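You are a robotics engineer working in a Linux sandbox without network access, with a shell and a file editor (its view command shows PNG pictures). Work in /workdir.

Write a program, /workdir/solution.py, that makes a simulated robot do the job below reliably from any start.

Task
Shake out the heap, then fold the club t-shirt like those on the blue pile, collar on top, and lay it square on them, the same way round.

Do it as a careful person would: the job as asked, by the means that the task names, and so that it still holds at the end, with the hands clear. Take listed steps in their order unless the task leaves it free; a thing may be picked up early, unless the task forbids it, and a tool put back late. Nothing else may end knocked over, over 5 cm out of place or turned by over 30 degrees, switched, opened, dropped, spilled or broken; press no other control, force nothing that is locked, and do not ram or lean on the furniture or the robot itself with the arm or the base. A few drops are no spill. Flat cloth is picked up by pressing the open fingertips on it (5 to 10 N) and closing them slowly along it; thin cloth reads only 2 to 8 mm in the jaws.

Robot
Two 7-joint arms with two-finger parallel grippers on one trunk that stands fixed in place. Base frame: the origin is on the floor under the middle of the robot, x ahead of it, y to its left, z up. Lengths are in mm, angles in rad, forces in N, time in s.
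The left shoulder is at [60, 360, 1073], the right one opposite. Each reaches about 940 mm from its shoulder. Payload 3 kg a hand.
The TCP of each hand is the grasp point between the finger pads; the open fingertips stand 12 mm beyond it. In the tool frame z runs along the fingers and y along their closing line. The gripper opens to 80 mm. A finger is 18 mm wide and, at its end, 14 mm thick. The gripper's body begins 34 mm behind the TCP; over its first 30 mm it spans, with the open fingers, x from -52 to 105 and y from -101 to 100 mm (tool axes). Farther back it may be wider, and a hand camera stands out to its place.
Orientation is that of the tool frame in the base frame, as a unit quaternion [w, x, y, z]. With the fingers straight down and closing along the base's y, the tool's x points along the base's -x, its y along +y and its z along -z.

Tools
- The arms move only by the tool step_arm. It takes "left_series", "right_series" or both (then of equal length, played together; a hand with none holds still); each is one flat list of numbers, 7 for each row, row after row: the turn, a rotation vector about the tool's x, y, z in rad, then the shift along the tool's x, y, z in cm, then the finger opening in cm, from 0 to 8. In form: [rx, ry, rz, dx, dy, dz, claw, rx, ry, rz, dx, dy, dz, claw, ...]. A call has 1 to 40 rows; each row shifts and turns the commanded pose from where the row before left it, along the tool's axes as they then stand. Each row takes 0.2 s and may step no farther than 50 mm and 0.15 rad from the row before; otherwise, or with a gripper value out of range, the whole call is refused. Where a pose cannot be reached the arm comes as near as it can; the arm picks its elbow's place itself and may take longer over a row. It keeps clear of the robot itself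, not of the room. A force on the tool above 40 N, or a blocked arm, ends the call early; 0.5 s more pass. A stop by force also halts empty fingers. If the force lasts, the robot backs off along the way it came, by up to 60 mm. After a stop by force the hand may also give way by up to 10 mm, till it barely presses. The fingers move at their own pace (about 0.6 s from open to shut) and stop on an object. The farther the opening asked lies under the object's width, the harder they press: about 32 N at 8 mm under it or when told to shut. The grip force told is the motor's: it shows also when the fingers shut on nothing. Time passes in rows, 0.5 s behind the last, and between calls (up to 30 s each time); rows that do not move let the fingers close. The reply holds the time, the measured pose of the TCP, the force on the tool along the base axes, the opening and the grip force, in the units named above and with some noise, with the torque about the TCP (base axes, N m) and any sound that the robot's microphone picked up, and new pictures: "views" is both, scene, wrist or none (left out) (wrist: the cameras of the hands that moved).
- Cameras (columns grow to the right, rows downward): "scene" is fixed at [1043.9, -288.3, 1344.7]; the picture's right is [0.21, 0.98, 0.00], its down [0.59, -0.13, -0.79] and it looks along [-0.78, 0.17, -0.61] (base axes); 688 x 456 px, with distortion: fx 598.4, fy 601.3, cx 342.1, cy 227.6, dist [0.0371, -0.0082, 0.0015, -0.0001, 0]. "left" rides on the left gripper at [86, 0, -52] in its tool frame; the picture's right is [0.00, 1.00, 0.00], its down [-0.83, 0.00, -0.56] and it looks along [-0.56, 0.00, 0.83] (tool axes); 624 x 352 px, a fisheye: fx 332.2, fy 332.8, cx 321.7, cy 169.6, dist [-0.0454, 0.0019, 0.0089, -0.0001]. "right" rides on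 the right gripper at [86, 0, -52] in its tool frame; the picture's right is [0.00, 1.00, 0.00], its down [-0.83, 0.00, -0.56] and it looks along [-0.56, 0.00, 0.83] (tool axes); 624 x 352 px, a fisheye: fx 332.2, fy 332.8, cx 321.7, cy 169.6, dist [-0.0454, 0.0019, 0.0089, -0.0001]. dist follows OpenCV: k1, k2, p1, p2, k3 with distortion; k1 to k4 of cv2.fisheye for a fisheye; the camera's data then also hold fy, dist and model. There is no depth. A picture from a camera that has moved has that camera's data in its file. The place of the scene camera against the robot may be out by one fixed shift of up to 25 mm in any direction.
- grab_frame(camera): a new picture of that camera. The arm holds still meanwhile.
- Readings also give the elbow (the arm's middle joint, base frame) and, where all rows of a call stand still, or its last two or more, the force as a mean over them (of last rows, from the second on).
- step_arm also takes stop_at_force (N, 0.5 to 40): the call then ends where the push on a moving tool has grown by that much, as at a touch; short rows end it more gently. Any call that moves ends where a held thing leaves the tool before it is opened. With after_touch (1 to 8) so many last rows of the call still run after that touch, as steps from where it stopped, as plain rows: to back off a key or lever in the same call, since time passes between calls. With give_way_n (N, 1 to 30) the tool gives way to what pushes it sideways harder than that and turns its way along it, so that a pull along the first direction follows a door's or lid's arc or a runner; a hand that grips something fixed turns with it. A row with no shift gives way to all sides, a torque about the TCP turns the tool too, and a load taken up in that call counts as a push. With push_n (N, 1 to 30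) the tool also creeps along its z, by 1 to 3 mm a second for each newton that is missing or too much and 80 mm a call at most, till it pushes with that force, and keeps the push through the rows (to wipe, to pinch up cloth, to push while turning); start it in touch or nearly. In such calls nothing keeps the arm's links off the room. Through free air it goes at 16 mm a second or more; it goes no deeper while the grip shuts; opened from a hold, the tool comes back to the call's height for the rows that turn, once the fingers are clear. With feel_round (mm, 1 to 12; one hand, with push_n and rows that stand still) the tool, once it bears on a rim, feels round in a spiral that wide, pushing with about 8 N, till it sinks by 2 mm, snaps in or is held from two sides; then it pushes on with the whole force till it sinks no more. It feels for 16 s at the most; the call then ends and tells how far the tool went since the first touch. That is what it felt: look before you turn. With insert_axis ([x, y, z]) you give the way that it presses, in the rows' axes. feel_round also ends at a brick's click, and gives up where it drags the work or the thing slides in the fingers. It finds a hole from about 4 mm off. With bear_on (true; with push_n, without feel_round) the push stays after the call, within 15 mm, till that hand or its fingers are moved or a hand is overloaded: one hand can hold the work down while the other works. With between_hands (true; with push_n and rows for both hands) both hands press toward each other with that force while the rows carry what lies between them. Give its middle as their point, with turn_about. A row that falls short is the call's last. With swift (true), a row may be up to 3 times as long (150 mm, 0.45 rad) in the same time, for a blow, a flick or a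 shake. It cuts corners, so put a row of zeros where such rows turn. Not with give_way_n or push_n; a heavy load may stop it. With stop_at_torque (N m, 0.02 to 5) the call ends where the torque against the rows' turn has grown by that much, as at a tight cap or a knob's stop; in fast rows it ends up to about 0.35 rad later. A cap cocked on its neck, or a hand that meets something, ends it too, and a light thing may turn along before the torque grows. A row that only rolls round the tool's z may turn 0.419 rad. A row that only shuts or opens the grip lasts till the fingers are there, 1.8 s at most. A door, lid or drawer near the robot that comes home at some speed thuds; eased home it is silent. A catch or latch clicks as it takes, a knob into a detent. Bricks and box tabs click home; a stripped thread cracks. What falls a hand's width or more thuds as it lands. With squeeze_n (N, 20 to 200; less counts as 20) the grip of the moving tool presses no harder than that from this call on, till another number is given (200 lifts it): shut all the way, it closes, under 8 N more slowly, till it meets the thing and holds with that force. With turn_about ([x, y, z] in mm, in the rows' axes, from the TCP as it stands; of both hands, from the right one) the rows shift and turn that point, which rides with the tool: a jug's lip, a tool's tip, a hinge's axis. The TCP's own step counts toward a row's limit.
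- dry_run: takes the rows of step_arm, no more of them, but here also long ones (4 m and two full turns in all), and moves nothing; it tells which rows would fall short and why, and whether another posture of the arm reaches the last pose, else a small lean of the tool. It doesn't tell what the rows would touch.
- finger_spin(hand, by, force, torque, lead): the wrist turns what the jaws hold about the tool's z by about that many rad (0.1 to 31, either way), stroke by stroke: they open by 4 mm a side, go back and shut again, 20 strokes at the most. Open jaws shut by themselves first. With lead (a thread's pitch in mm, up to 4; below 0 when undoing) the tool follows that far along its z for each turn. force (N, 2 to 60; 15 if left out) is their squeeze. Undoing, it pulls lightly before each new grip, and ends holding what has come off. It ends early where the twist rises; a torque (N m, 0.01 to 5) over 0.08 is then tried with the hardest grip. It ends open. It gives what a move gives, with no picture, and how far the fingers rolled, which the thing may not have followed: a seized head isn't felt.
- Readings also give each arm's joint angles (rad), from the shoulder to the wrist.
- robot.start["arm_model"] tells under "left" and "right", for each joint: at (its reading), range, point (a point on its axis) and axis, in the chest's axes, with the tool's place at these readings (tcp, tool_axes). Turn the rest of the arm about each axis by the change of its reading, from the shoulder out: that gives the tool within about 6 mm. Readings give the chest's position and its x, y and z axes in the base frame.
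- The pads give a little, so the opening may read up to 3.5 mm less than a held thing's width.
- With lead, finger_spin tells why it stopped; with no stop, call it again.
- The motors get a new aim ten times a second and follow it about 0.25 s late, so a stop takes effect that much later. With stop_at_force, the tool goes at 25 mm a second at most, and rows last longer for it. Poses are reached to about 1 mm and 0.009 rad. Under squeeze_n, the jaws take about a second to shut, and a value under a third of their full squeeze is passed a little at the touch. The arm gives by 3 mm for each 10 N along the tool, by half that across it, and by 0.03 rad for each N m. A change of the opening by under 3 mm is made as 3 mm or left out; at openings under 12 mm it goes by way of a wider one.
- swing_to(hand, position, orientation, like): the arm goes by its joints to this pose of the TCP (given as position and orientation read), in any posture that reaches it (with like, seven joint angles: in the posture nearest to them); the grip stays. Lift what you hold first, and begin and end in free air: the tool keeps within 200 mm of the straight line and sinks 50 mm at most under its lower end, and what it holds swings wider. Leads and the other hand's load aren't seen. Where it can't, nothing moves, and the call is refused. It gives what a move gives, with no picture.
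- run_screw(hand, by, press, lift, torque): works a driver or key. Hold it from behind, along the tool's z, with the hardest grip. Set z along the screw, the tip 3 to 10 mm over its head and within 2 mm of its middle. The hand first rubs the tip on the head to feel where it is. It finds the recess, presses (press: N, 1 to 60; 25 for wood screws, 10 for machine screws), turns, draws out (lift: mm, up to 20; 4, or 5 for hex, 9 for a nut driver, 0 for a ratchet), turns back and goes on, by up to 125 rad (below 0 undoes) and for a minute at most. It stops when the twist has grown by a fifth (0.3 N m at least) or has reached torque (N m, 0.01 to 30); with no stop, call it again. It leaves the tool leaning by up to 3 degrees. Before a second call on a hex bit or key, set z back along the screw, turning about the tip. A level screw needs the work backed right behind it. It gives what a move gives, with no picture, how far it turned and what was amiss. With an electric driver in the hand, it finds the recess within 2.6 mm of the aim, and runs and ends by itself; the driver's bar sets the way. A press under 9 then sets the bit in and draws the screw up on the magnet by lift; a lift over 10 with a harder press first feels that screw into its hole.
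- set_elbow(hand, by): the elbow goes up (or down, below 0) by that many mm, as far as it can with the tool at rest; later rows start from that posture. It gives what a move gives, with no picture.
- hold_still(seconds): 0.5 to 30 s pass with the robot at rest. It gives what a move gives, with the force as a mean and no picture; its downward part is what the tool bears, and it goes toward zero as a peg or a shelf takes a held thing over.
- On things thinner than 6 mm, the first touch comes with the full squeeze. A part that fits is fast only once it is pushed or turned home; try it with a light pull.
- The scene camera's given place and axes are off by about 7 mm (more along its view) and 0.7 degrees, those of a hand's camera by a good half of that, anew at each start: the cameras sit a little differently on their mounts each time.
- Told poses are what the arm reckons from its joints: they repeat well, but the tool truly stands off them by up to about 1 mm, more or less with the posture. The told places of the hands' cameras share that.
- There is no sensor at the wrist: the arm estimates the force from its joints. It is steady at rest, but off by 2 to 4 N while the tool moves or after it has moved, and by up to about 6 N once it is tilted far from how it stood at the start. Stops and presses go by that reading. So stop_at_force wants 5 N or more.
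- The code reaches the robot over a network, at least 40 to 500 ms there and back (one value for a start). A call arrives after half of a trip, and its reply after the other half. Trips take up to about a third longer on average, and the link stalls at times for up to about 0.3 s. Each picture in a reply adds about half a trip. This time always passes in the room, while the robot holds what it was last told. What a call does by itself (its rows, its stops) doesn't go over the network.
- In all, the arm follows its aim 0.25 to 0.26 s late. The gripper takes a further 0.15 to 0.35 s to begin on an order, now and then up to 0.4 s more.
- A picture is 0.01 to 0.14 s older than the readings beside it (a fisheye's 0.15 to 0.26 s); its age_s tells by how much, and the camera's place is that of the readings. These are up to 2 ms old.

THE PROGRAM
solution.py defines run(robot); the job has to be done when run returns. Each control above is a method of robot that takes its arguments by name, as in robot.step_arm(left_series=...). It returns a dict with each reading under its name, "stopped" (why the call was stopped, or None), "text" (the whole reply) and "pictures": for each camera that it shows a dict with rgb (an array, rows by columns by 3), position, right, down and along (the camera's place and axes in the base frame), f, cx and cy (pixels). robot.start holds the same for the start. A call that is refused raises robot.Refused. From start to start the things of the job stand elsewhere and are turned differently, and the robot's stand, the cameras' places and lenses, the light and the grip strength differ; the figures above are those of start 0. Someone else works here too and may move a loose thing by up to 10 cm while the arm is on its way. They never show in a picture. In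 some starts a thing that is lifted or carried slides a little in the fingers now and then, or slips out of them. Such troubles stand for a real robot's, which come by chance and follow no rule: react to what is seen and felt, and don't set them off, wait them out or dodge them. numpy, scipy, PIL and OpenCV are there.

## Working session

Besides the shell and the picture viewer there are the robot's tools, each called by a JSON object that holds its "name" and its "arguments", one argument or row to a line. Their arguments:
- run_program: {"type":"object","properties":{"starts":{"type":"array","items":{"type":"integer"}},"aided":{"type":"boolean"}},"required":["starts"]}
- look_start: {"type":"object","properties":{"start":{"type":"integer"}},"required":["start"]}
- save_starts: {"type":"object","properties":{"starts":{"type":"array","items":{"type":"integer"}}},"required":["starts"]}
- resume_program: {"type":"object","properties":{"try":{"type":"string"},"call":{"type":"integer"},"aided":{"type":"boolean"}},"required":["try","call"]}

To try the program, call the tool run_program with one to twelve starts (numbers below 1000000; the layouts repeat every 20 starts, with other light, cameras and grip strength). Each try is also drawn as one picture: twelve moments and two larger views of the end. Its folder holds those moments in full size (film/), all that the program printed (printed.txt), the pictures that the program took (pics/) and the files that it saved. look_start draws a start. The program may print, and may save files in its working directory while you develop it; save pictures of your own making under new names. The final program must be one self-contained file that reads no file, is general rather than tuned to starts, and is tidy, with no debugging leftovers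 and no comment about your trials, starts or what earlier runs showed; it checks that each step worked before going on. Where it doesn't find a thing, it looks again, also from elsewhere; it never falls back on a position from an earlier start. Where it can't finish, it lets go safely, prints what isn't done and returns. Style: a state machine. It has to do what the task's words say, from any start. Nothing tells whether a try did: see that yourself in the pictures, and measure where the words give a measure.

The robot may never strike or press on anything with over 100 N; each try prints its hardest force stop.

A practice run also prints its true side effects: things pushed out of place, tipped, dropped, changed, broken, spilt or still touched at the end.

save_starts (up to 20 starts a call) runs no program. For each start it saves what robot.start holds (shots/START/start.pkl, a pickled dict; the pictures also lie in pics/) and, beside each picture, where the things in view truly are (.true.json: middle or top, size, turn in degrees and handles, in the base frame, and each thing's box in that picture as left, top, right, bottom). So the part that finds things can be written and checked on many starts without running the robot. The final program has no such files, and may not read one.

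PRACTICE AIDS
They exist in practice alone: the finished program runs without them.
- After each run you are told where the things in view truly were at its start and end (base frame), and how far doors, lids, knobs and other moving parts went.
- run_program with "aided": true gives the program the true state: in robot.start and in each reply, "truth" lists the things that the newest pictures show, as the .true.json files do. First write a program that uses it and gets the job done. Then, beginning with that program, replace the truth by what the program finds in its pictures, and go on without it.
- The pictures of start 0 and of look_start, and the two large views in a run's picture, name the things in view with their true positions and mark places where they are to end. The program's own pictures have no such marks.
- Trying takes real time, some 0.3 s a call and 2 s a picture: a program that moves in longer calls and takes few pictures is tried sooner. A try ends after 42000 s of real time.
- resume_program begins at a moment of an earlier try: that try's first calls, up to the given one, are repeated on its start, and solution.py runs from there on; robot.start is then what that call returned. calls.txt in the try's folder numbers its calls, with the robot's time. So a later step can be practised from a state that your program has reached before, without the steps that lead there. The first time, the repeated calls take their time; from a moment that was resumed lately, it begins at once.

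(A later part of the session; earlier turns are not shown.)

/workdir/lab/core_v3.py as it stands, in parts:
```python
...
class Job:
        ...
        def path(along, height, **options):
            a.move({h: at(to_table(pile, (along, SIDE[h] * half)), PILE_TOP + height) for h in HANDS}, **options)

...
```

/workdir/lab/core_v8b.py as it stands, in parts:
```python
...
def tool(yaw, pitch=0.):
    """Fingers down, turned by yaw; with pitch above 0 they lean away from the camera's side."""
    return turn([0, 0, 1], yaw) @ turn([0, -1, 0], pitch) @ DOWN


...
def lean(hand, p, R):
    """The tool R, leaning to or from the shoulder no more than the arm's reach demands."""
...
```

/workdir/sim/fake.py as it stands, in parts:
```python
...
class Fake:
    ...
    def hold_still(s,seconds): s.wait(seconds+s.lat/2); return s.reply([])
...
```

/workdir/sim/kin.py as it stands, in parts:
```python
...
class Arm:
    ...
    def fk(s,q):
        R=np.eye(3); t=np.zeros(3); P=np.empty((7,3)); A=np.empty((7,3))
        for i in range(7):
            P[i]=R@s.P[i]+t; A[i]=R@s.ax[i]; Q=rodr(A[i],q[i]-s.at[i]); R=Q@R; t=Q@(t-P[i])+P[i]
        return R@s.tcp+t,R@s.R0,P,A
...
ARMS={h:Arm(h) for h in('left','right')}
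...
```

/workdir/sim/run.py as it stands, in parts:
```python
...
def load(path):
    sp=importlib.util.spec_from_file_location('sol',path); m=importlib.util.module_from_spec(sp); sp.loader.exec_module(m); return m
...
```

View /workdir/view/b.png

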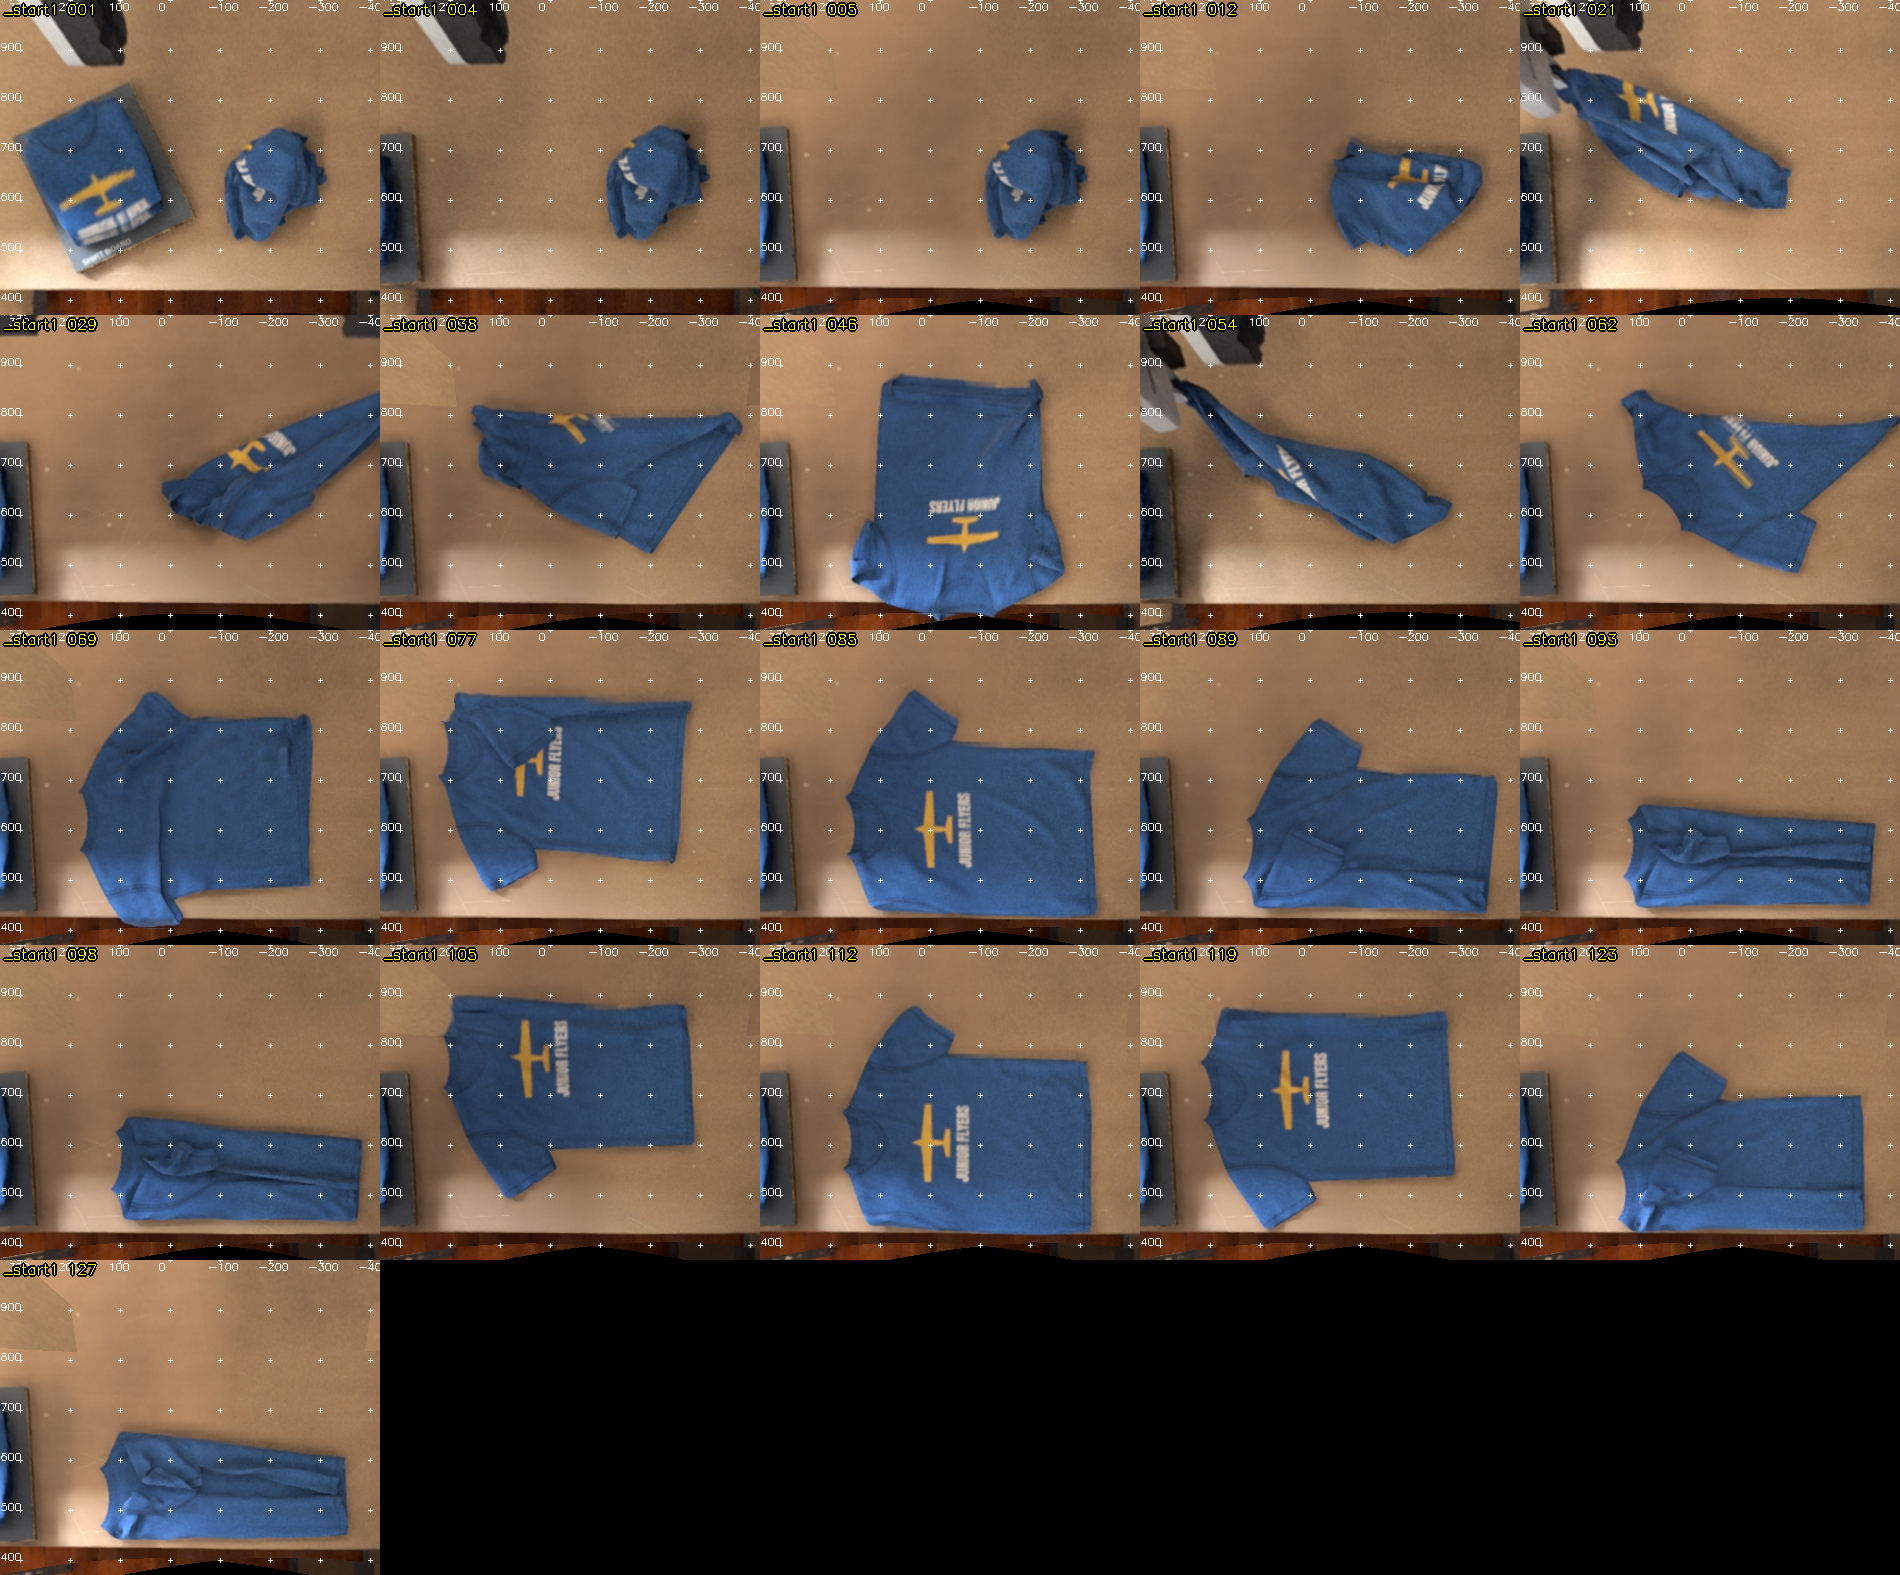

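View /workdir/view/a.png

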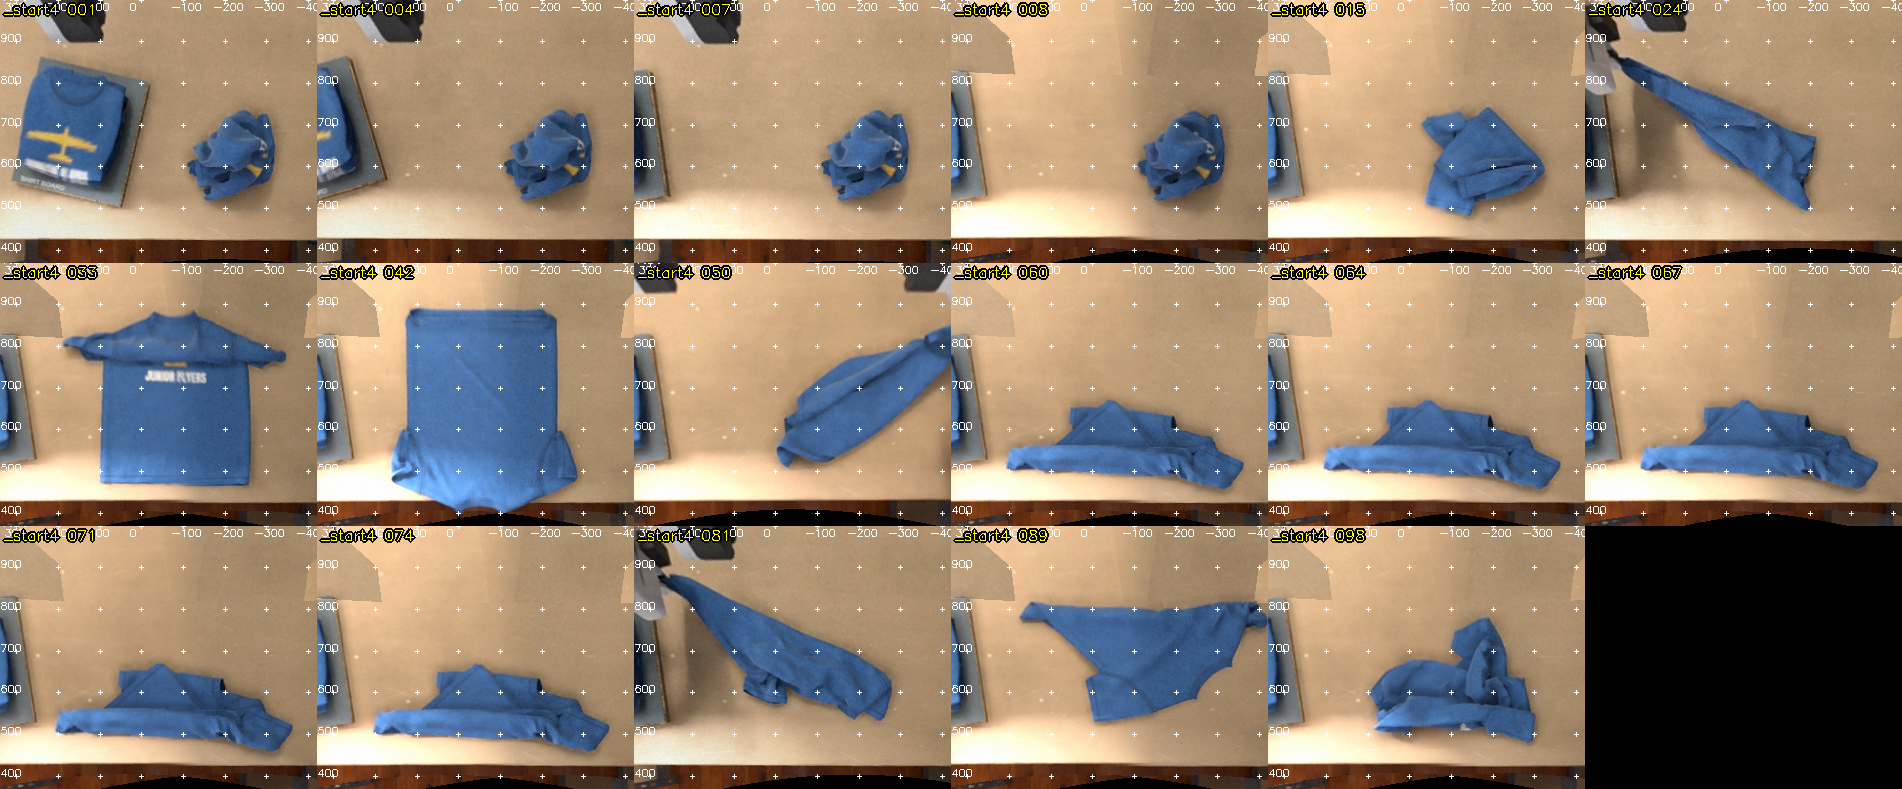

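```bash
cd /workdir && sed -n '1,6p;58,70p' runs/011_start1/calls.txt | tr '\n' ';'; echo; cat runs/011_start1/pics/093_left.json | head -c 600; echo; ls runs/011_start4/film; grep -a -o 'blocked.*' runs/011_start4/printed.txt | sort | uniq -c
cat > solution.py <<'E'
import time
def run(robot):
    print('begin', time.strftime('%H:%M:%S'), robot.start['t'], [k for k in robot.start], list(robot.start.get('pictures', {})))
    for i in range(3): r = robot.hold_still(seconds=4)
    print('end', time.strftime('%H:%M:%S'), r['t'], r['left_elbow'], r['right_elbow'])
E
```

```text
1 1.8 s step_arm;2 9.7 s step_arm;3 13.5 s step_arm;4 16.3 s step_arm;5 22.4 s step_arm;6 25.4 s step_arm;58 273.6 s step_arm;59 278.3 s step_arm;60 287.9 s step_arm;61 294.4 s step_arm;62 298.8 s step_arm;63 308.9 s step_arm;64 312.6 s step_arm;65 317.2 s step_arm;66 323.7 s step_arm;67 324.6 s step_arm;68 327.2 s step_arm;69 331.6 s step_arm;70 336.9 s step_arm;
{"position": [464.1, 31.6, 1279.9], "right": [-0.0002, 1.0, -0.0049], "down": [0.919, 0.0022, 0.3943], "along": [0.3943, -0.0044, -0.9189], "f": 332.2, "cx": 321.7, "cy": 169.6, "fy": 332.8, "dist": [-0.0454, 0.0019, 0.0089, -0.0001], "model": "fisheye", "age_s": 0.199}
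00_0s.png
01_26s.png
02_49s.png
03_67s.png
04_86s.png
05_109s.png
06_142s.png
07_167s.png
08_202s.png
09_225s.png
10_271s.png
11_302s.png
      3 blocked (forearm on somethi
      3 blocked; the commanded pose
```

{"name": "resume_program", "arguments": {
  "try": "011_start1",
  "call": 4
}}

```text
start 1: the program ran to its end; ended at 30 s after 3 calls; force stops 0; side effects: shirt board was pushed out of place; picture: runs/012_start1/film.png
truly, at the start (base frame, mm): club t-shirt middle [639.0, -200.0, 775.0], its own corners (two of the hem, then the upper outer ends) [[558.0, -196.0, 742.0], [634.0, -177.0, 741.0], [655.0, -298.0, 741.0], [578.0, -127.0, 743.0]], the middle of its top edge [730.0, -253.0, 741.0], 17% lying open; folded club t-shirt middle [656.0, 132.0, 786.0], turned -63.0 degrees; folded club t-shirt middle [653.0, 134.0, 765.0], turned -65.0 degrees; shirt board middle [654.0, 132.0, 747.0], turned -64.0 degrees; parts box middle [452.0, -683.0, 1012.0], turned -178.0 degrees; parts box middle [461.0, -677.0, 972.0], turned -177.0 degrees; parts box middle [462.0, -686.0, 1060.0], turned -174.0 degrees
truly, at the end (base frame, mm): club t-shirt middle [639.0, -200.0, 775.0], its own corners (two of the hem, then the upper outer ends) [[558.0, -196.0, 742.0], [634.0, -177.0, 741.0], [655.0, -298.0, 741.0], [578.0, -127.0, 743.0]], the middle of its top edge [730.0, -253.0, 741.0], 17% lying open
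begin 03:09:45 16.3 ['stopped', 'text', 't', 'left_position', 'left_orientation', 'left_contact_force', 'left_wrist_torque', 'left_finger_gap', 'left_grip_force', 'left_joint angles', 'left_elbow', 'right_position', 'right_orientation', 'right_contact_force', 'right_wrist_torque', 'right_finger_gap', 'right_grip_force', 'right_joint angles', 'right_elbow', "left joints allow a turn about the tool's z of", "right joints allow a turn about the tool's z of", 'chest position', 'chest axes', 'pictures', 'arm_model'] ['right', 'left']
end 03:10:20 30.4 [180.9, 291.1, 1367.9] [117.1, -350.1, 1393.9]
```

{"name": "resume_program", "arguments": {
  "try": "011_start4",
  "call": 5
}}

```text
start 4: the program ran to its end; ended at 38 s after 3 calls; force stops 0; side effects: shirt board was pushed out of place; picture: runs/013_start4/film.png
truly, at the start (base frame, mm): club t-shirt middle [621.0, -220.0, 775.0], its own corners (two of the hem, then the upper outer ends) [[702.0, -225.0, 742.0], [626.0, -243.0, 741.0], [604.0, -122.0, 741.0], [682.0, -293.0, 743.0]], the middle of its top edge [530.0, -167.0, 741.0], 17% lying open; folded club t-shirt middle [684.0, 140.0, 786.0], turned -102.0 degrees; parts box middle [458.0, -678.0, 1120.0], turned 178.0 degrees; parts box middle [462.0, -685.0, 1060.0], turned -174.0 degrees; parts box middle [452.0, -683.0, 1012.0], turned -177.0 degrees; folded club t-shirt middle [682.0, 138.0, 765.0], turned -104.0 degrees; parts box middle [461.0, -677.0, 972.0], turned -177.0 degrees; shirt board middle [682.0, 141.0, 747.0], turned -103.0 degrees; parts box middle [685.0, -681.0, 1050.0], turned -178.0 degrees; parts box middle [689.0, -678.0, 1002.0], turned -179.0 degrees; parts box middle [682.0, -683.0, 967.0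], turned -180.0 degrees
truly, at the end (base frame, mm): club t-shirt middle [621.0, -220.0, 775.0], its own corners (two of the hem, then the upper outer ends) [[702.0, -225.0, 742.0], [626.0, -243.0, 741.0], [604.0, -122.0, 741.0], [682.0, -293.0, 743.0]], the middle of its top edge [530.0, -167.0, 741.0], 17% lying open; folded club t-shirt middle [662.0, 401.0, 786.0], turned -80.0 degrees
begin 03:13:12 22.9 ['stopped', 'text', 't', 'left_position', 'left_orientation', 'left_contact_force', 'left_wrist_torque', 'left_finger_gap', 'left_grip_force', 'left_joint angles', 'left_elbow', 'right_position', 'right_orientation', 'right_contact_force', 'right_wrist_torque', 'right_finger_gap', 'right_grip_force', 'right_joint angles', 'right_elbow', "left joints allow a turn about the tool's z of", "right joints allow a turn about the tool's z of", 'chest position', 'chest axes', 'pictures', 'arm_model'] ['right', 'left']
end 03:13:46 37.6 [132.0, 368.1, 1391.1] [95.1, -339.0, 1397.0]
```

View /workdir/runs/011_start4/film.png

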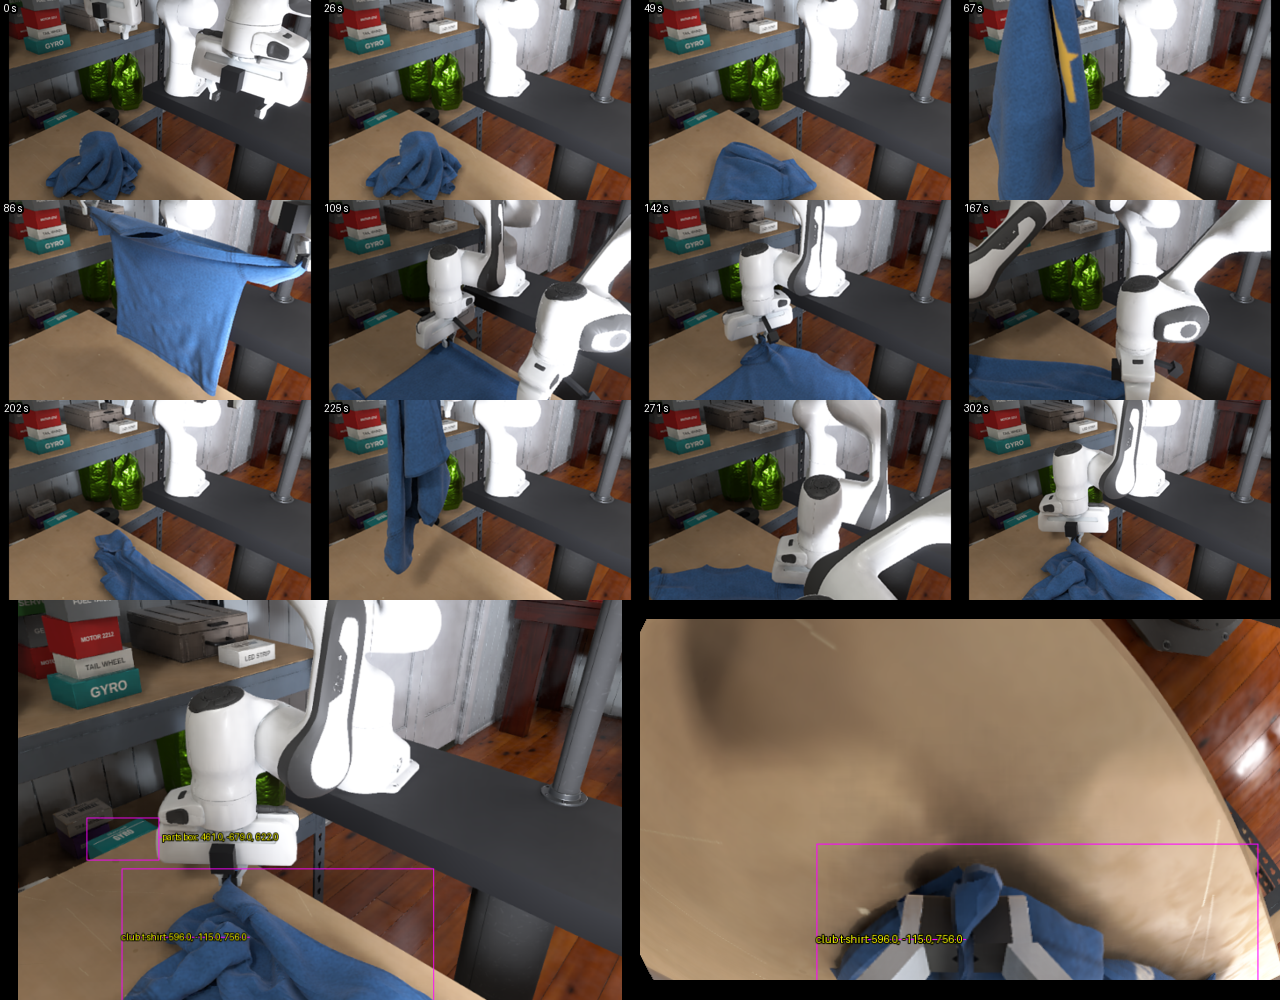

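```bash
cd /workdir && cat sim/kin.py | cut -c1-220; cat lab/dry.py | head -30 | cut -c1-200; grep -o "joints allow[^']*'" -r runs/012_start1/printed.txt | head -2; python3 - <<'E'
import pickle
d=pickle.load(open('shots/1/start.pkl','rb')); print(d['text']); print([ (j['range']) for j in d['arm_model']['right']['joints']] if 'joints' in d['arm_model']['right'] else d['arm_model']['right'])
E
```

```text
import numpy as np, pickle
from scipy.spatial.transform import Rotation as Rot
MODEL=pickle.load(open('/workdir/shots/0/start.pkl','rb'))['arm_model']; CHEST=np.array([0,0,1073.])
def rodr(a,t):
    K=np.array([[0,-a[2],a[1]],[a[2],0,-a[0]],[-a[1],a[0],0]]); return np.eye(3)+np.sin(t)*K+(1-np.cos(t))*K@K
class Arm:
    def __init__(s,h):
        m=MODEL[h]; s.at=np.array(m['at']); s.P=np.array(m['point'])+CHEST; s.ax=np.array(m['axis']); s.ax/=np.linalg.norm(s.ax,axis=1)[:,None]
        s.tcp=np.array(m['tcp'])+CHEST; s.R0=Rot.from_matrix(np.array(m['tool_axes']).T).as_matrix(); s.lo,s.hi=np.array(m['range']).T
    def fk(s,q):
        R=np.eye(3); t=np.zeros(3); P=np.empty((7,3)); A=np.empty((7,3))
        for i in range(7):
            P[i]=R@s.P[i]+t; A[i]=R@s.ax[i]; Q=rodr(A[i],q[i]-s.at[i]); R=Q@R; t=Q@(t-P[i])+P[i]
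        return R@s.tcp+t,R@s.R0,P,A
    def ik(s,q,p,R,n=25):
        q=np.array(q,float)
        for it in range(n):
            p0,R0,P,A=s.fk(q); e=np.r_[(p-p0)/300,Rot.from_matrix(R@R0.T).as_rotvec()]
            if np.abs(e).max()<5e-4 and it: break
            J=np.r_[np.cross(A,p0-P).T/300,A.T]; w=np.clip(np.minimum(q-s.lo,s.hi-q)/.25,.05,1); Jw=J*w
            Ji=w[:,None]*(Jw.T@np.linalg.inv(Jw@Jw.T+2e-3*np.eye(6))); g=np.zeros(7)
            if it==0: g[2]=-.08*q[2]; g+=.5*(np.maximum(s.lo+.3-q,0)-np.maximum(q-s.hi+.3,0))
            dq=Ji@e+g-Ji@(J@g); q=np.clip(q+dq*min(1,.3/np.abs(dq).max()),s.lo,s.hi); q[3]=max(q[3],.5)
        p0,R0,P,A=s.fk(q); return q,np.linalg.norm(p-p0),Rot.from_matrix(R@R0.T).magnitude()
    def balls(s,q):
        p,R,P,A=s.fk(q); B=[]
        for a,b,r in((P[0],P[2],65),(P[2],P[3],65),(P[3],P[4],60),(P[4],P[6]-R[:,2]*0,55),(p-R[:,2]*280,p-R[:,2]*120,50)):
            B+=[np.r_[a+(b-a)*u,r] for u in np.linspace(0,1,6)]
        B+=[np.r_[p+R@[0,y,-66],34] for y in(-68,-34,0,34,68)]+[np.r_[p+R@[80,0,-58],28],np.r_[p+R@[45,0,-66],30],np.r_[p+R@[0,0,-12],22]]
        return np.array(B)
ARMS={h:Arm(h) for h in('left','right')}
def clearance(ql,qr):
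    a,b=ARMS['left'].balls(ql),ARMS['right'].balls(qr); w=[p-200*R[:,2] for p,R,_,_ in(ARMS['left'].fk(ql),ARMS['right'].fk(qr))]
    return min((np.linalg.norm(a[:,None,:3]-b[None,:,:3],axis=2)-a[:,3,None]-b[:,3]).min(),np.linalg.norm(w[0]-w[1])-220)
import json,re,collections,sys
D=json.load(open(sys.argv[1])); T=collections.defaultdict(dict); why=collections.Counter()
for y,fyaw,fl,nyaw,nl,n,text in D:
    R=[(int(k),w) for k,w in re.findall(r'\(row (\d+): ([^;]*);',text)]
    if not R: s=' 130' if 'every row' in text else '   ?'
    else:
        k,w=min(R); why[w]+=1; s=(f'{250-10*(k-n-2):3d}' if k>n+1 else '---')+('m' if 'other arm' in w else 's' if 'stretched' in w else 'j')
    T[y,fyaw,fl][nyaw,nl]=s
print(why); K=sorted({k for v in T.values() for k in v}); print(' '*16,*[f'{a}/{b}'.rjust(6) for a,b in K])
for k in sorted(T): print(str(k).ljust(16),*[T[k].get(q,'').rjust(6) for q in K])
joints allow a turn about the tool'
joints allow a turn about the tool'
t: 0.0
left_position: [675.7, 122.9, 1092.3]
left_orientation: [0.0, 0.0, 1.0, 0.0]
left_contact_force: [0.0, 0.0, 0.0]
left_wrist_torque: [0.0, 0.0, 0.0]
left_finger_gap: 79.9
left_grip_force: 0.1
left_joint angles: [0.335, 0.333, 0.038, 1.566, -0.012, 1.243, 0.375]
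left_elbow: [230.0, 296.8, 1345.0]
right_position: [404.4, -326.0, 1046.7]
right_orientation: [-0.001, 0.0, 1.0, 0.0]
right_contact_force: [0.0, 0.0, 0.0]
right_wrist_torque: [0.0, 0.0, 0.0]
right_finger_gap: 79.9
right_grip_force: 0.0
right_joint angles: [0.017, -0.613, 0.079, 2.717, 0.052, 1.037, 0.054]
right_elbow: [-55.1, -355.0, 1379.0]
chest position: [0.0, -0.1, 1073.0]
chest axes: [[1.0, -0.0004, 0.0], [0.0004, 1.0, 0.0], [0.0, 0.0, 1.0]]
{'at': [0.01728, -0.61313, 0.07889, 2.718, 0.05236, 1.03673, 0.05428], 'range': [[-2.86234, 2.86234], [-1.72788, 1.72788], [-2.86234, 2.86234], [0.10472, 3.03687], [-2.86234, 2.86234], [-0.57596, 3.12414], [-3.64774, 2.07694]], 'point': [[60.0, -360.0, 0.0], [60.0, -360.0, 0.0], [-121.8, -363.1, 258.5], [-54.6, -355.5, 305.8], [316.9, -330.7, 180.9], [316.9, -330.7, 180.9], [404.7, -325.9, 73.8]], 'axis': [[0.0, 0.0, 1.0], [-0.0172, 0.9999, 0.0], [-0.5753, -0.0099, 0.8179], [-0.0816, 0.9956, -0.0453], [0.8589, 0.0472, -0.5099], [-0.055, 0.9985, -0.0003], [-0.001, -0.0003, -1.0]], 'slides': [False, False, False, False, False, False, False], 'tcp': [404.6, -325.9, -26.2], 'tool_axes': [[-1.0, -0.0008, 0.001], [-0.0008, 1.0, -0.0003], [-0.001, -0.0003, -1.0]]}
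```

```bash
cd /workdir && cat > lab/elb.py <<'E'
import sys; sys.path[:0]=['/workdir/sim','/workdir']
from kin import *; import core as m
A=ARMS['right']
def solve(p,q3,yaw=0):
    from scipy.optimize import least_squares
    R=m.lean('right',np.array(p,float),m.tool(yaw)); az=np.arctan2(p[1]+360,p[0]-60)
    def f(q):
        p0,R0,_,_=A.fk(q); return np.r_[(p0-p)/300,Rot.from_matrix(R@R0.T).as_rotvec(),q[2]-q3]
    return least_squares(f,[az-q3,-.4,q3,2.3,0,1.3,az]).x
for p in ((408,-241,1249),(452,-384,1121),(459,-310,1153),(400,-370,1120),(350,-360,1115),(350,-240,1260),(540,-230,1213)):
    print(p)
    for q3 in (.6,.3,0,-.3,-.6,-.9,-1.2):
        q=solve(np.array(p,float),q3); P=A.fk(q)[2]; print('   q3',q3,np.round(q,2),'elbow',np.round(P[3]))
E
python3 lab/elb.py; grep -a 'own\|#' runs/011_start4/printed.txt | sed -n '32,48p' | cut -c1-120 >/dev/null
```

```text
(408, -241, 1249)
   q3 0.6 [-0.6  -0.78  0.6   2.15  0.41  1.66 -0.11] elbow [ -56. -224. 1346.]
   q3 0.3 [-0.1  -0.62  0.3   2.17  0.17  1.57  0.15] elbow [ -57. -324. 1376.]
   q3 0 [ 0.33 -0.59 -0.    2.18 -0.    1.55  0.33] elbow [ -40. -394. 1382.]
   q3 -0.3 [ 0.76 -0.62 -0.3   2.17 -0.17  1.57  0.51] elbow [ -10. -460. 1376.]
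   q3 -0.6 [ 1.26 -0.78 -0.6   2.15 -0.41  1.66  0.77] elbow [  51. -539. 1346.]
   q3 -0.9 [ 1.83 -1.09 -0.81  2.06 -0.71  1.92  1.1 ] elbow [ 182. -590. 1270.]
   q3 -1.2 [ 1.86 -0.9  -0.96  1.92 -0.62  1.89  0.97] elbow [ 187. -551. 1306.]
(452, -384, 1121)
   q3 0.6 [-0.77 -0.63  0.6   2.44  0.36  1.27 -0.38] elbow [  -2. -234. 1368.]
   q3 0.3 [-0.41 -0.54  0.3   2.45  0.16  1.22 -0.2 ] elbow [ -17. -300. 1385.]
   q3 0 [-0.06 -0.51  0.    2.45 -0.    1.2  -0.06] elbow [ -23. -355. 1389.]
   q3 -0.3 [ 0.29 -0.54 -0.3   2.45 -0.16  1.22  0.08] elbow [ -24. -410. 1385.]
   q3 -0.6 [ 0.65 -0.63 -0.6   2.44 -0.36  1.27  0.26] elbow [ -17. -477. 1368.]
   q3 -0.9 [ 1.12 -0.94 -0.9   2.4  -0.69  1.48  0.55] elbow [  20. -590. 1301.]
   q3 -1.2 [ 1.41 -1.16 -1.06  2.31 -0.89  1.66  0.71] elbow [  86. -642. 1235.]
(459, -310, 1153)
   q3 0.6 [-0.62 -0.62  0.6   2.34  0.34  1.35 -0.19] elbow [ -17. -248. 1370.]
   q3 0.3 [-0.23 -0.52  0.3   2.35  0.15  1.29 -0.01] elbow [ -21. -316. 1386.]
   q3 0 [ 0.12 -0.49  0.    2.35 -0.    1.28  0.12] elbow [ -17. -370. 1390.]
   q3 -0.3 [ 0.48 -0.52 -0.3   2.35 -0.15  1.29  0.26] elbow [  -7. -423. 1386.]
   q3 -0.6 [ 0.87 -0.62 -0.6   2.34 -0.34  1.35  0.44] elbow [  13. -487. 1370.]
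   q3 -0.9 [ 1.39 -0.97 -0.9   2.3  -0.7   1.58  0.77] elbow [  83. -599. 1294.]
   q3 -1.2 [ 1.62 -1.07 -1.05  2.2  -0.81  1.68  0.84] elbow [ 143. -613. 1262.]
(400, -370, 1120)
   q3 0.6 [-0.78 -0.86  0.6   2.56  0.45  1.37 -0.46] elbow [ -45. -189. 1331.]
   q3 0.3 [-0.39 -0.73  0.3   2.58  0.21  1.28 -0.22] elbow [ -71. -280. 1361.]
   q3 0 [-0.03 -0.69  0.    2.58 -0.    1.25 -0.03] elbow [ -78. -356. 1369.]
   q3 -0.3 [ 0.33 -0.73 -0.3   2.58 -0.21  1.28  0.17] elbow [ -75. -432. 1361.]
   q3 -0.6 [ 0.73 -0.86 -0.6   2.56 -0.45  1.37  0.4 ] elbow [ -55. -524. 1331.]
   q3 -0.9 [ 1.39 -1.42 -0.88  2.48 -0.91  1.84  0.88] elbow [  69. -671. 1173.]
   q3 -1.2 [ 1.4  -1.35 -1.    2.45 -0.93  1.75  0.83] elbow [  77. -666. 1186.]
(350, -360, 1115)
   q3 0.6 [-0.81 -1.09  0.6   2.67  0.53  1.5  -0.55] elbow [ -78. -147. 1279.]
   q3 0.3 [-0.38 -0.92  0.3   2.69  0.24  1.35 -0.25] elbow [-121. -262. 1327.]
   q3 0 [ 0.   -0.88  0.    2.7  -0.    1.32  0.  ] elbow [-130. -360. 1338.]
   q3 -0.3 [ 0.38 -0.92 -0.3   2.69 -0.24  1.35  0.25] elbow [-121. -458. 1327.]
   q3 -0.6 [ 0.81 -1.09 -0.6   2.67 -0.53  1.5   0.55] elbow [ -78. -573. 1279.]
   q3 -0.9 [ 1.39 -1.55 -0.84  2.59 -0.89  1.92  0.97] elbow [  65. -681. 1134.]
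   q3 -1.2 [ 1.38 -1.53 -0.97  2.59 -0.94  1.84  0.93] elbow [  67. -681. 1134.]
(350, -240, 1260)
   q3 0.6 [-0.79 -1.06  0.6   2.2   0.54  1.87 -0.3 ] elbow [ -77. -154. 1286.]
   q3 0.3 [-0.1  -0.79  0.3   2.25  0.21  1.66  0.13] elbow [-106. -319. 1351.]
   q3 0 [ 0.39 -0.74  0.    2.25 -0.    1.63  0.39] elbow [ -81. -418. 1362.]
   q3 -0.3 [ 0.89 -0.79 -0.3   2.25 -0.21  1.66  0.65] elbow [ -29. -507. 1351.]
   q3 -0.6 [ 1.58 -1.07 -0.6   2.2  -0.54  1.87  1.08] elbow [ 109. -603. 1286.]
   q3 -0.9 [ 1.88 -1.17 -0.73  2.11 -0.67  2.    1.23] elbow [ 193. -598. 1252.]
   q3 -1.2 [ 1.9  -1.03 -0.87  2.01 -0.62  1.97  1.14] elbow [ 199. -571. 1280.]
(540, -230, 1213)
   q3 0.6 [-0.42 -0.25  0.6   1.93  0.14  1.42  0.15] elbow [  67. -312. 1396.]
   q3 0.3 [-0.07 -0.21  0.3   1.93  0.06  1.41  0.21] elbow [  72. -336. 1399.]
   q3 0 [ 0.26 -0.2   0.    1.93 -0.    1.41  0.26] elbow [  77. -355. 1399.]
   q3 -0.3 [ 0.6  -0.21 -0.3   1.93 -0.06  1.41  0.32] elbow [  82. -374. 1399.]
   q3 -0.6 [ 0.95 -0.25 -0.6   1.93 -0.14  1.42  0.38] elbow [  90. -398. 1396.]
   q3 -0.9 [ 1.33 -0.36 -0.9   1.92 -0.28  1.45  0.49] elbow [ 108. -436. 1387.]
   q3 -1.2 [ 1.82 -0.66 -1.17  1.83 -0.59  1.62  0.73] elbow [ 175. -504. 1343.]
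```

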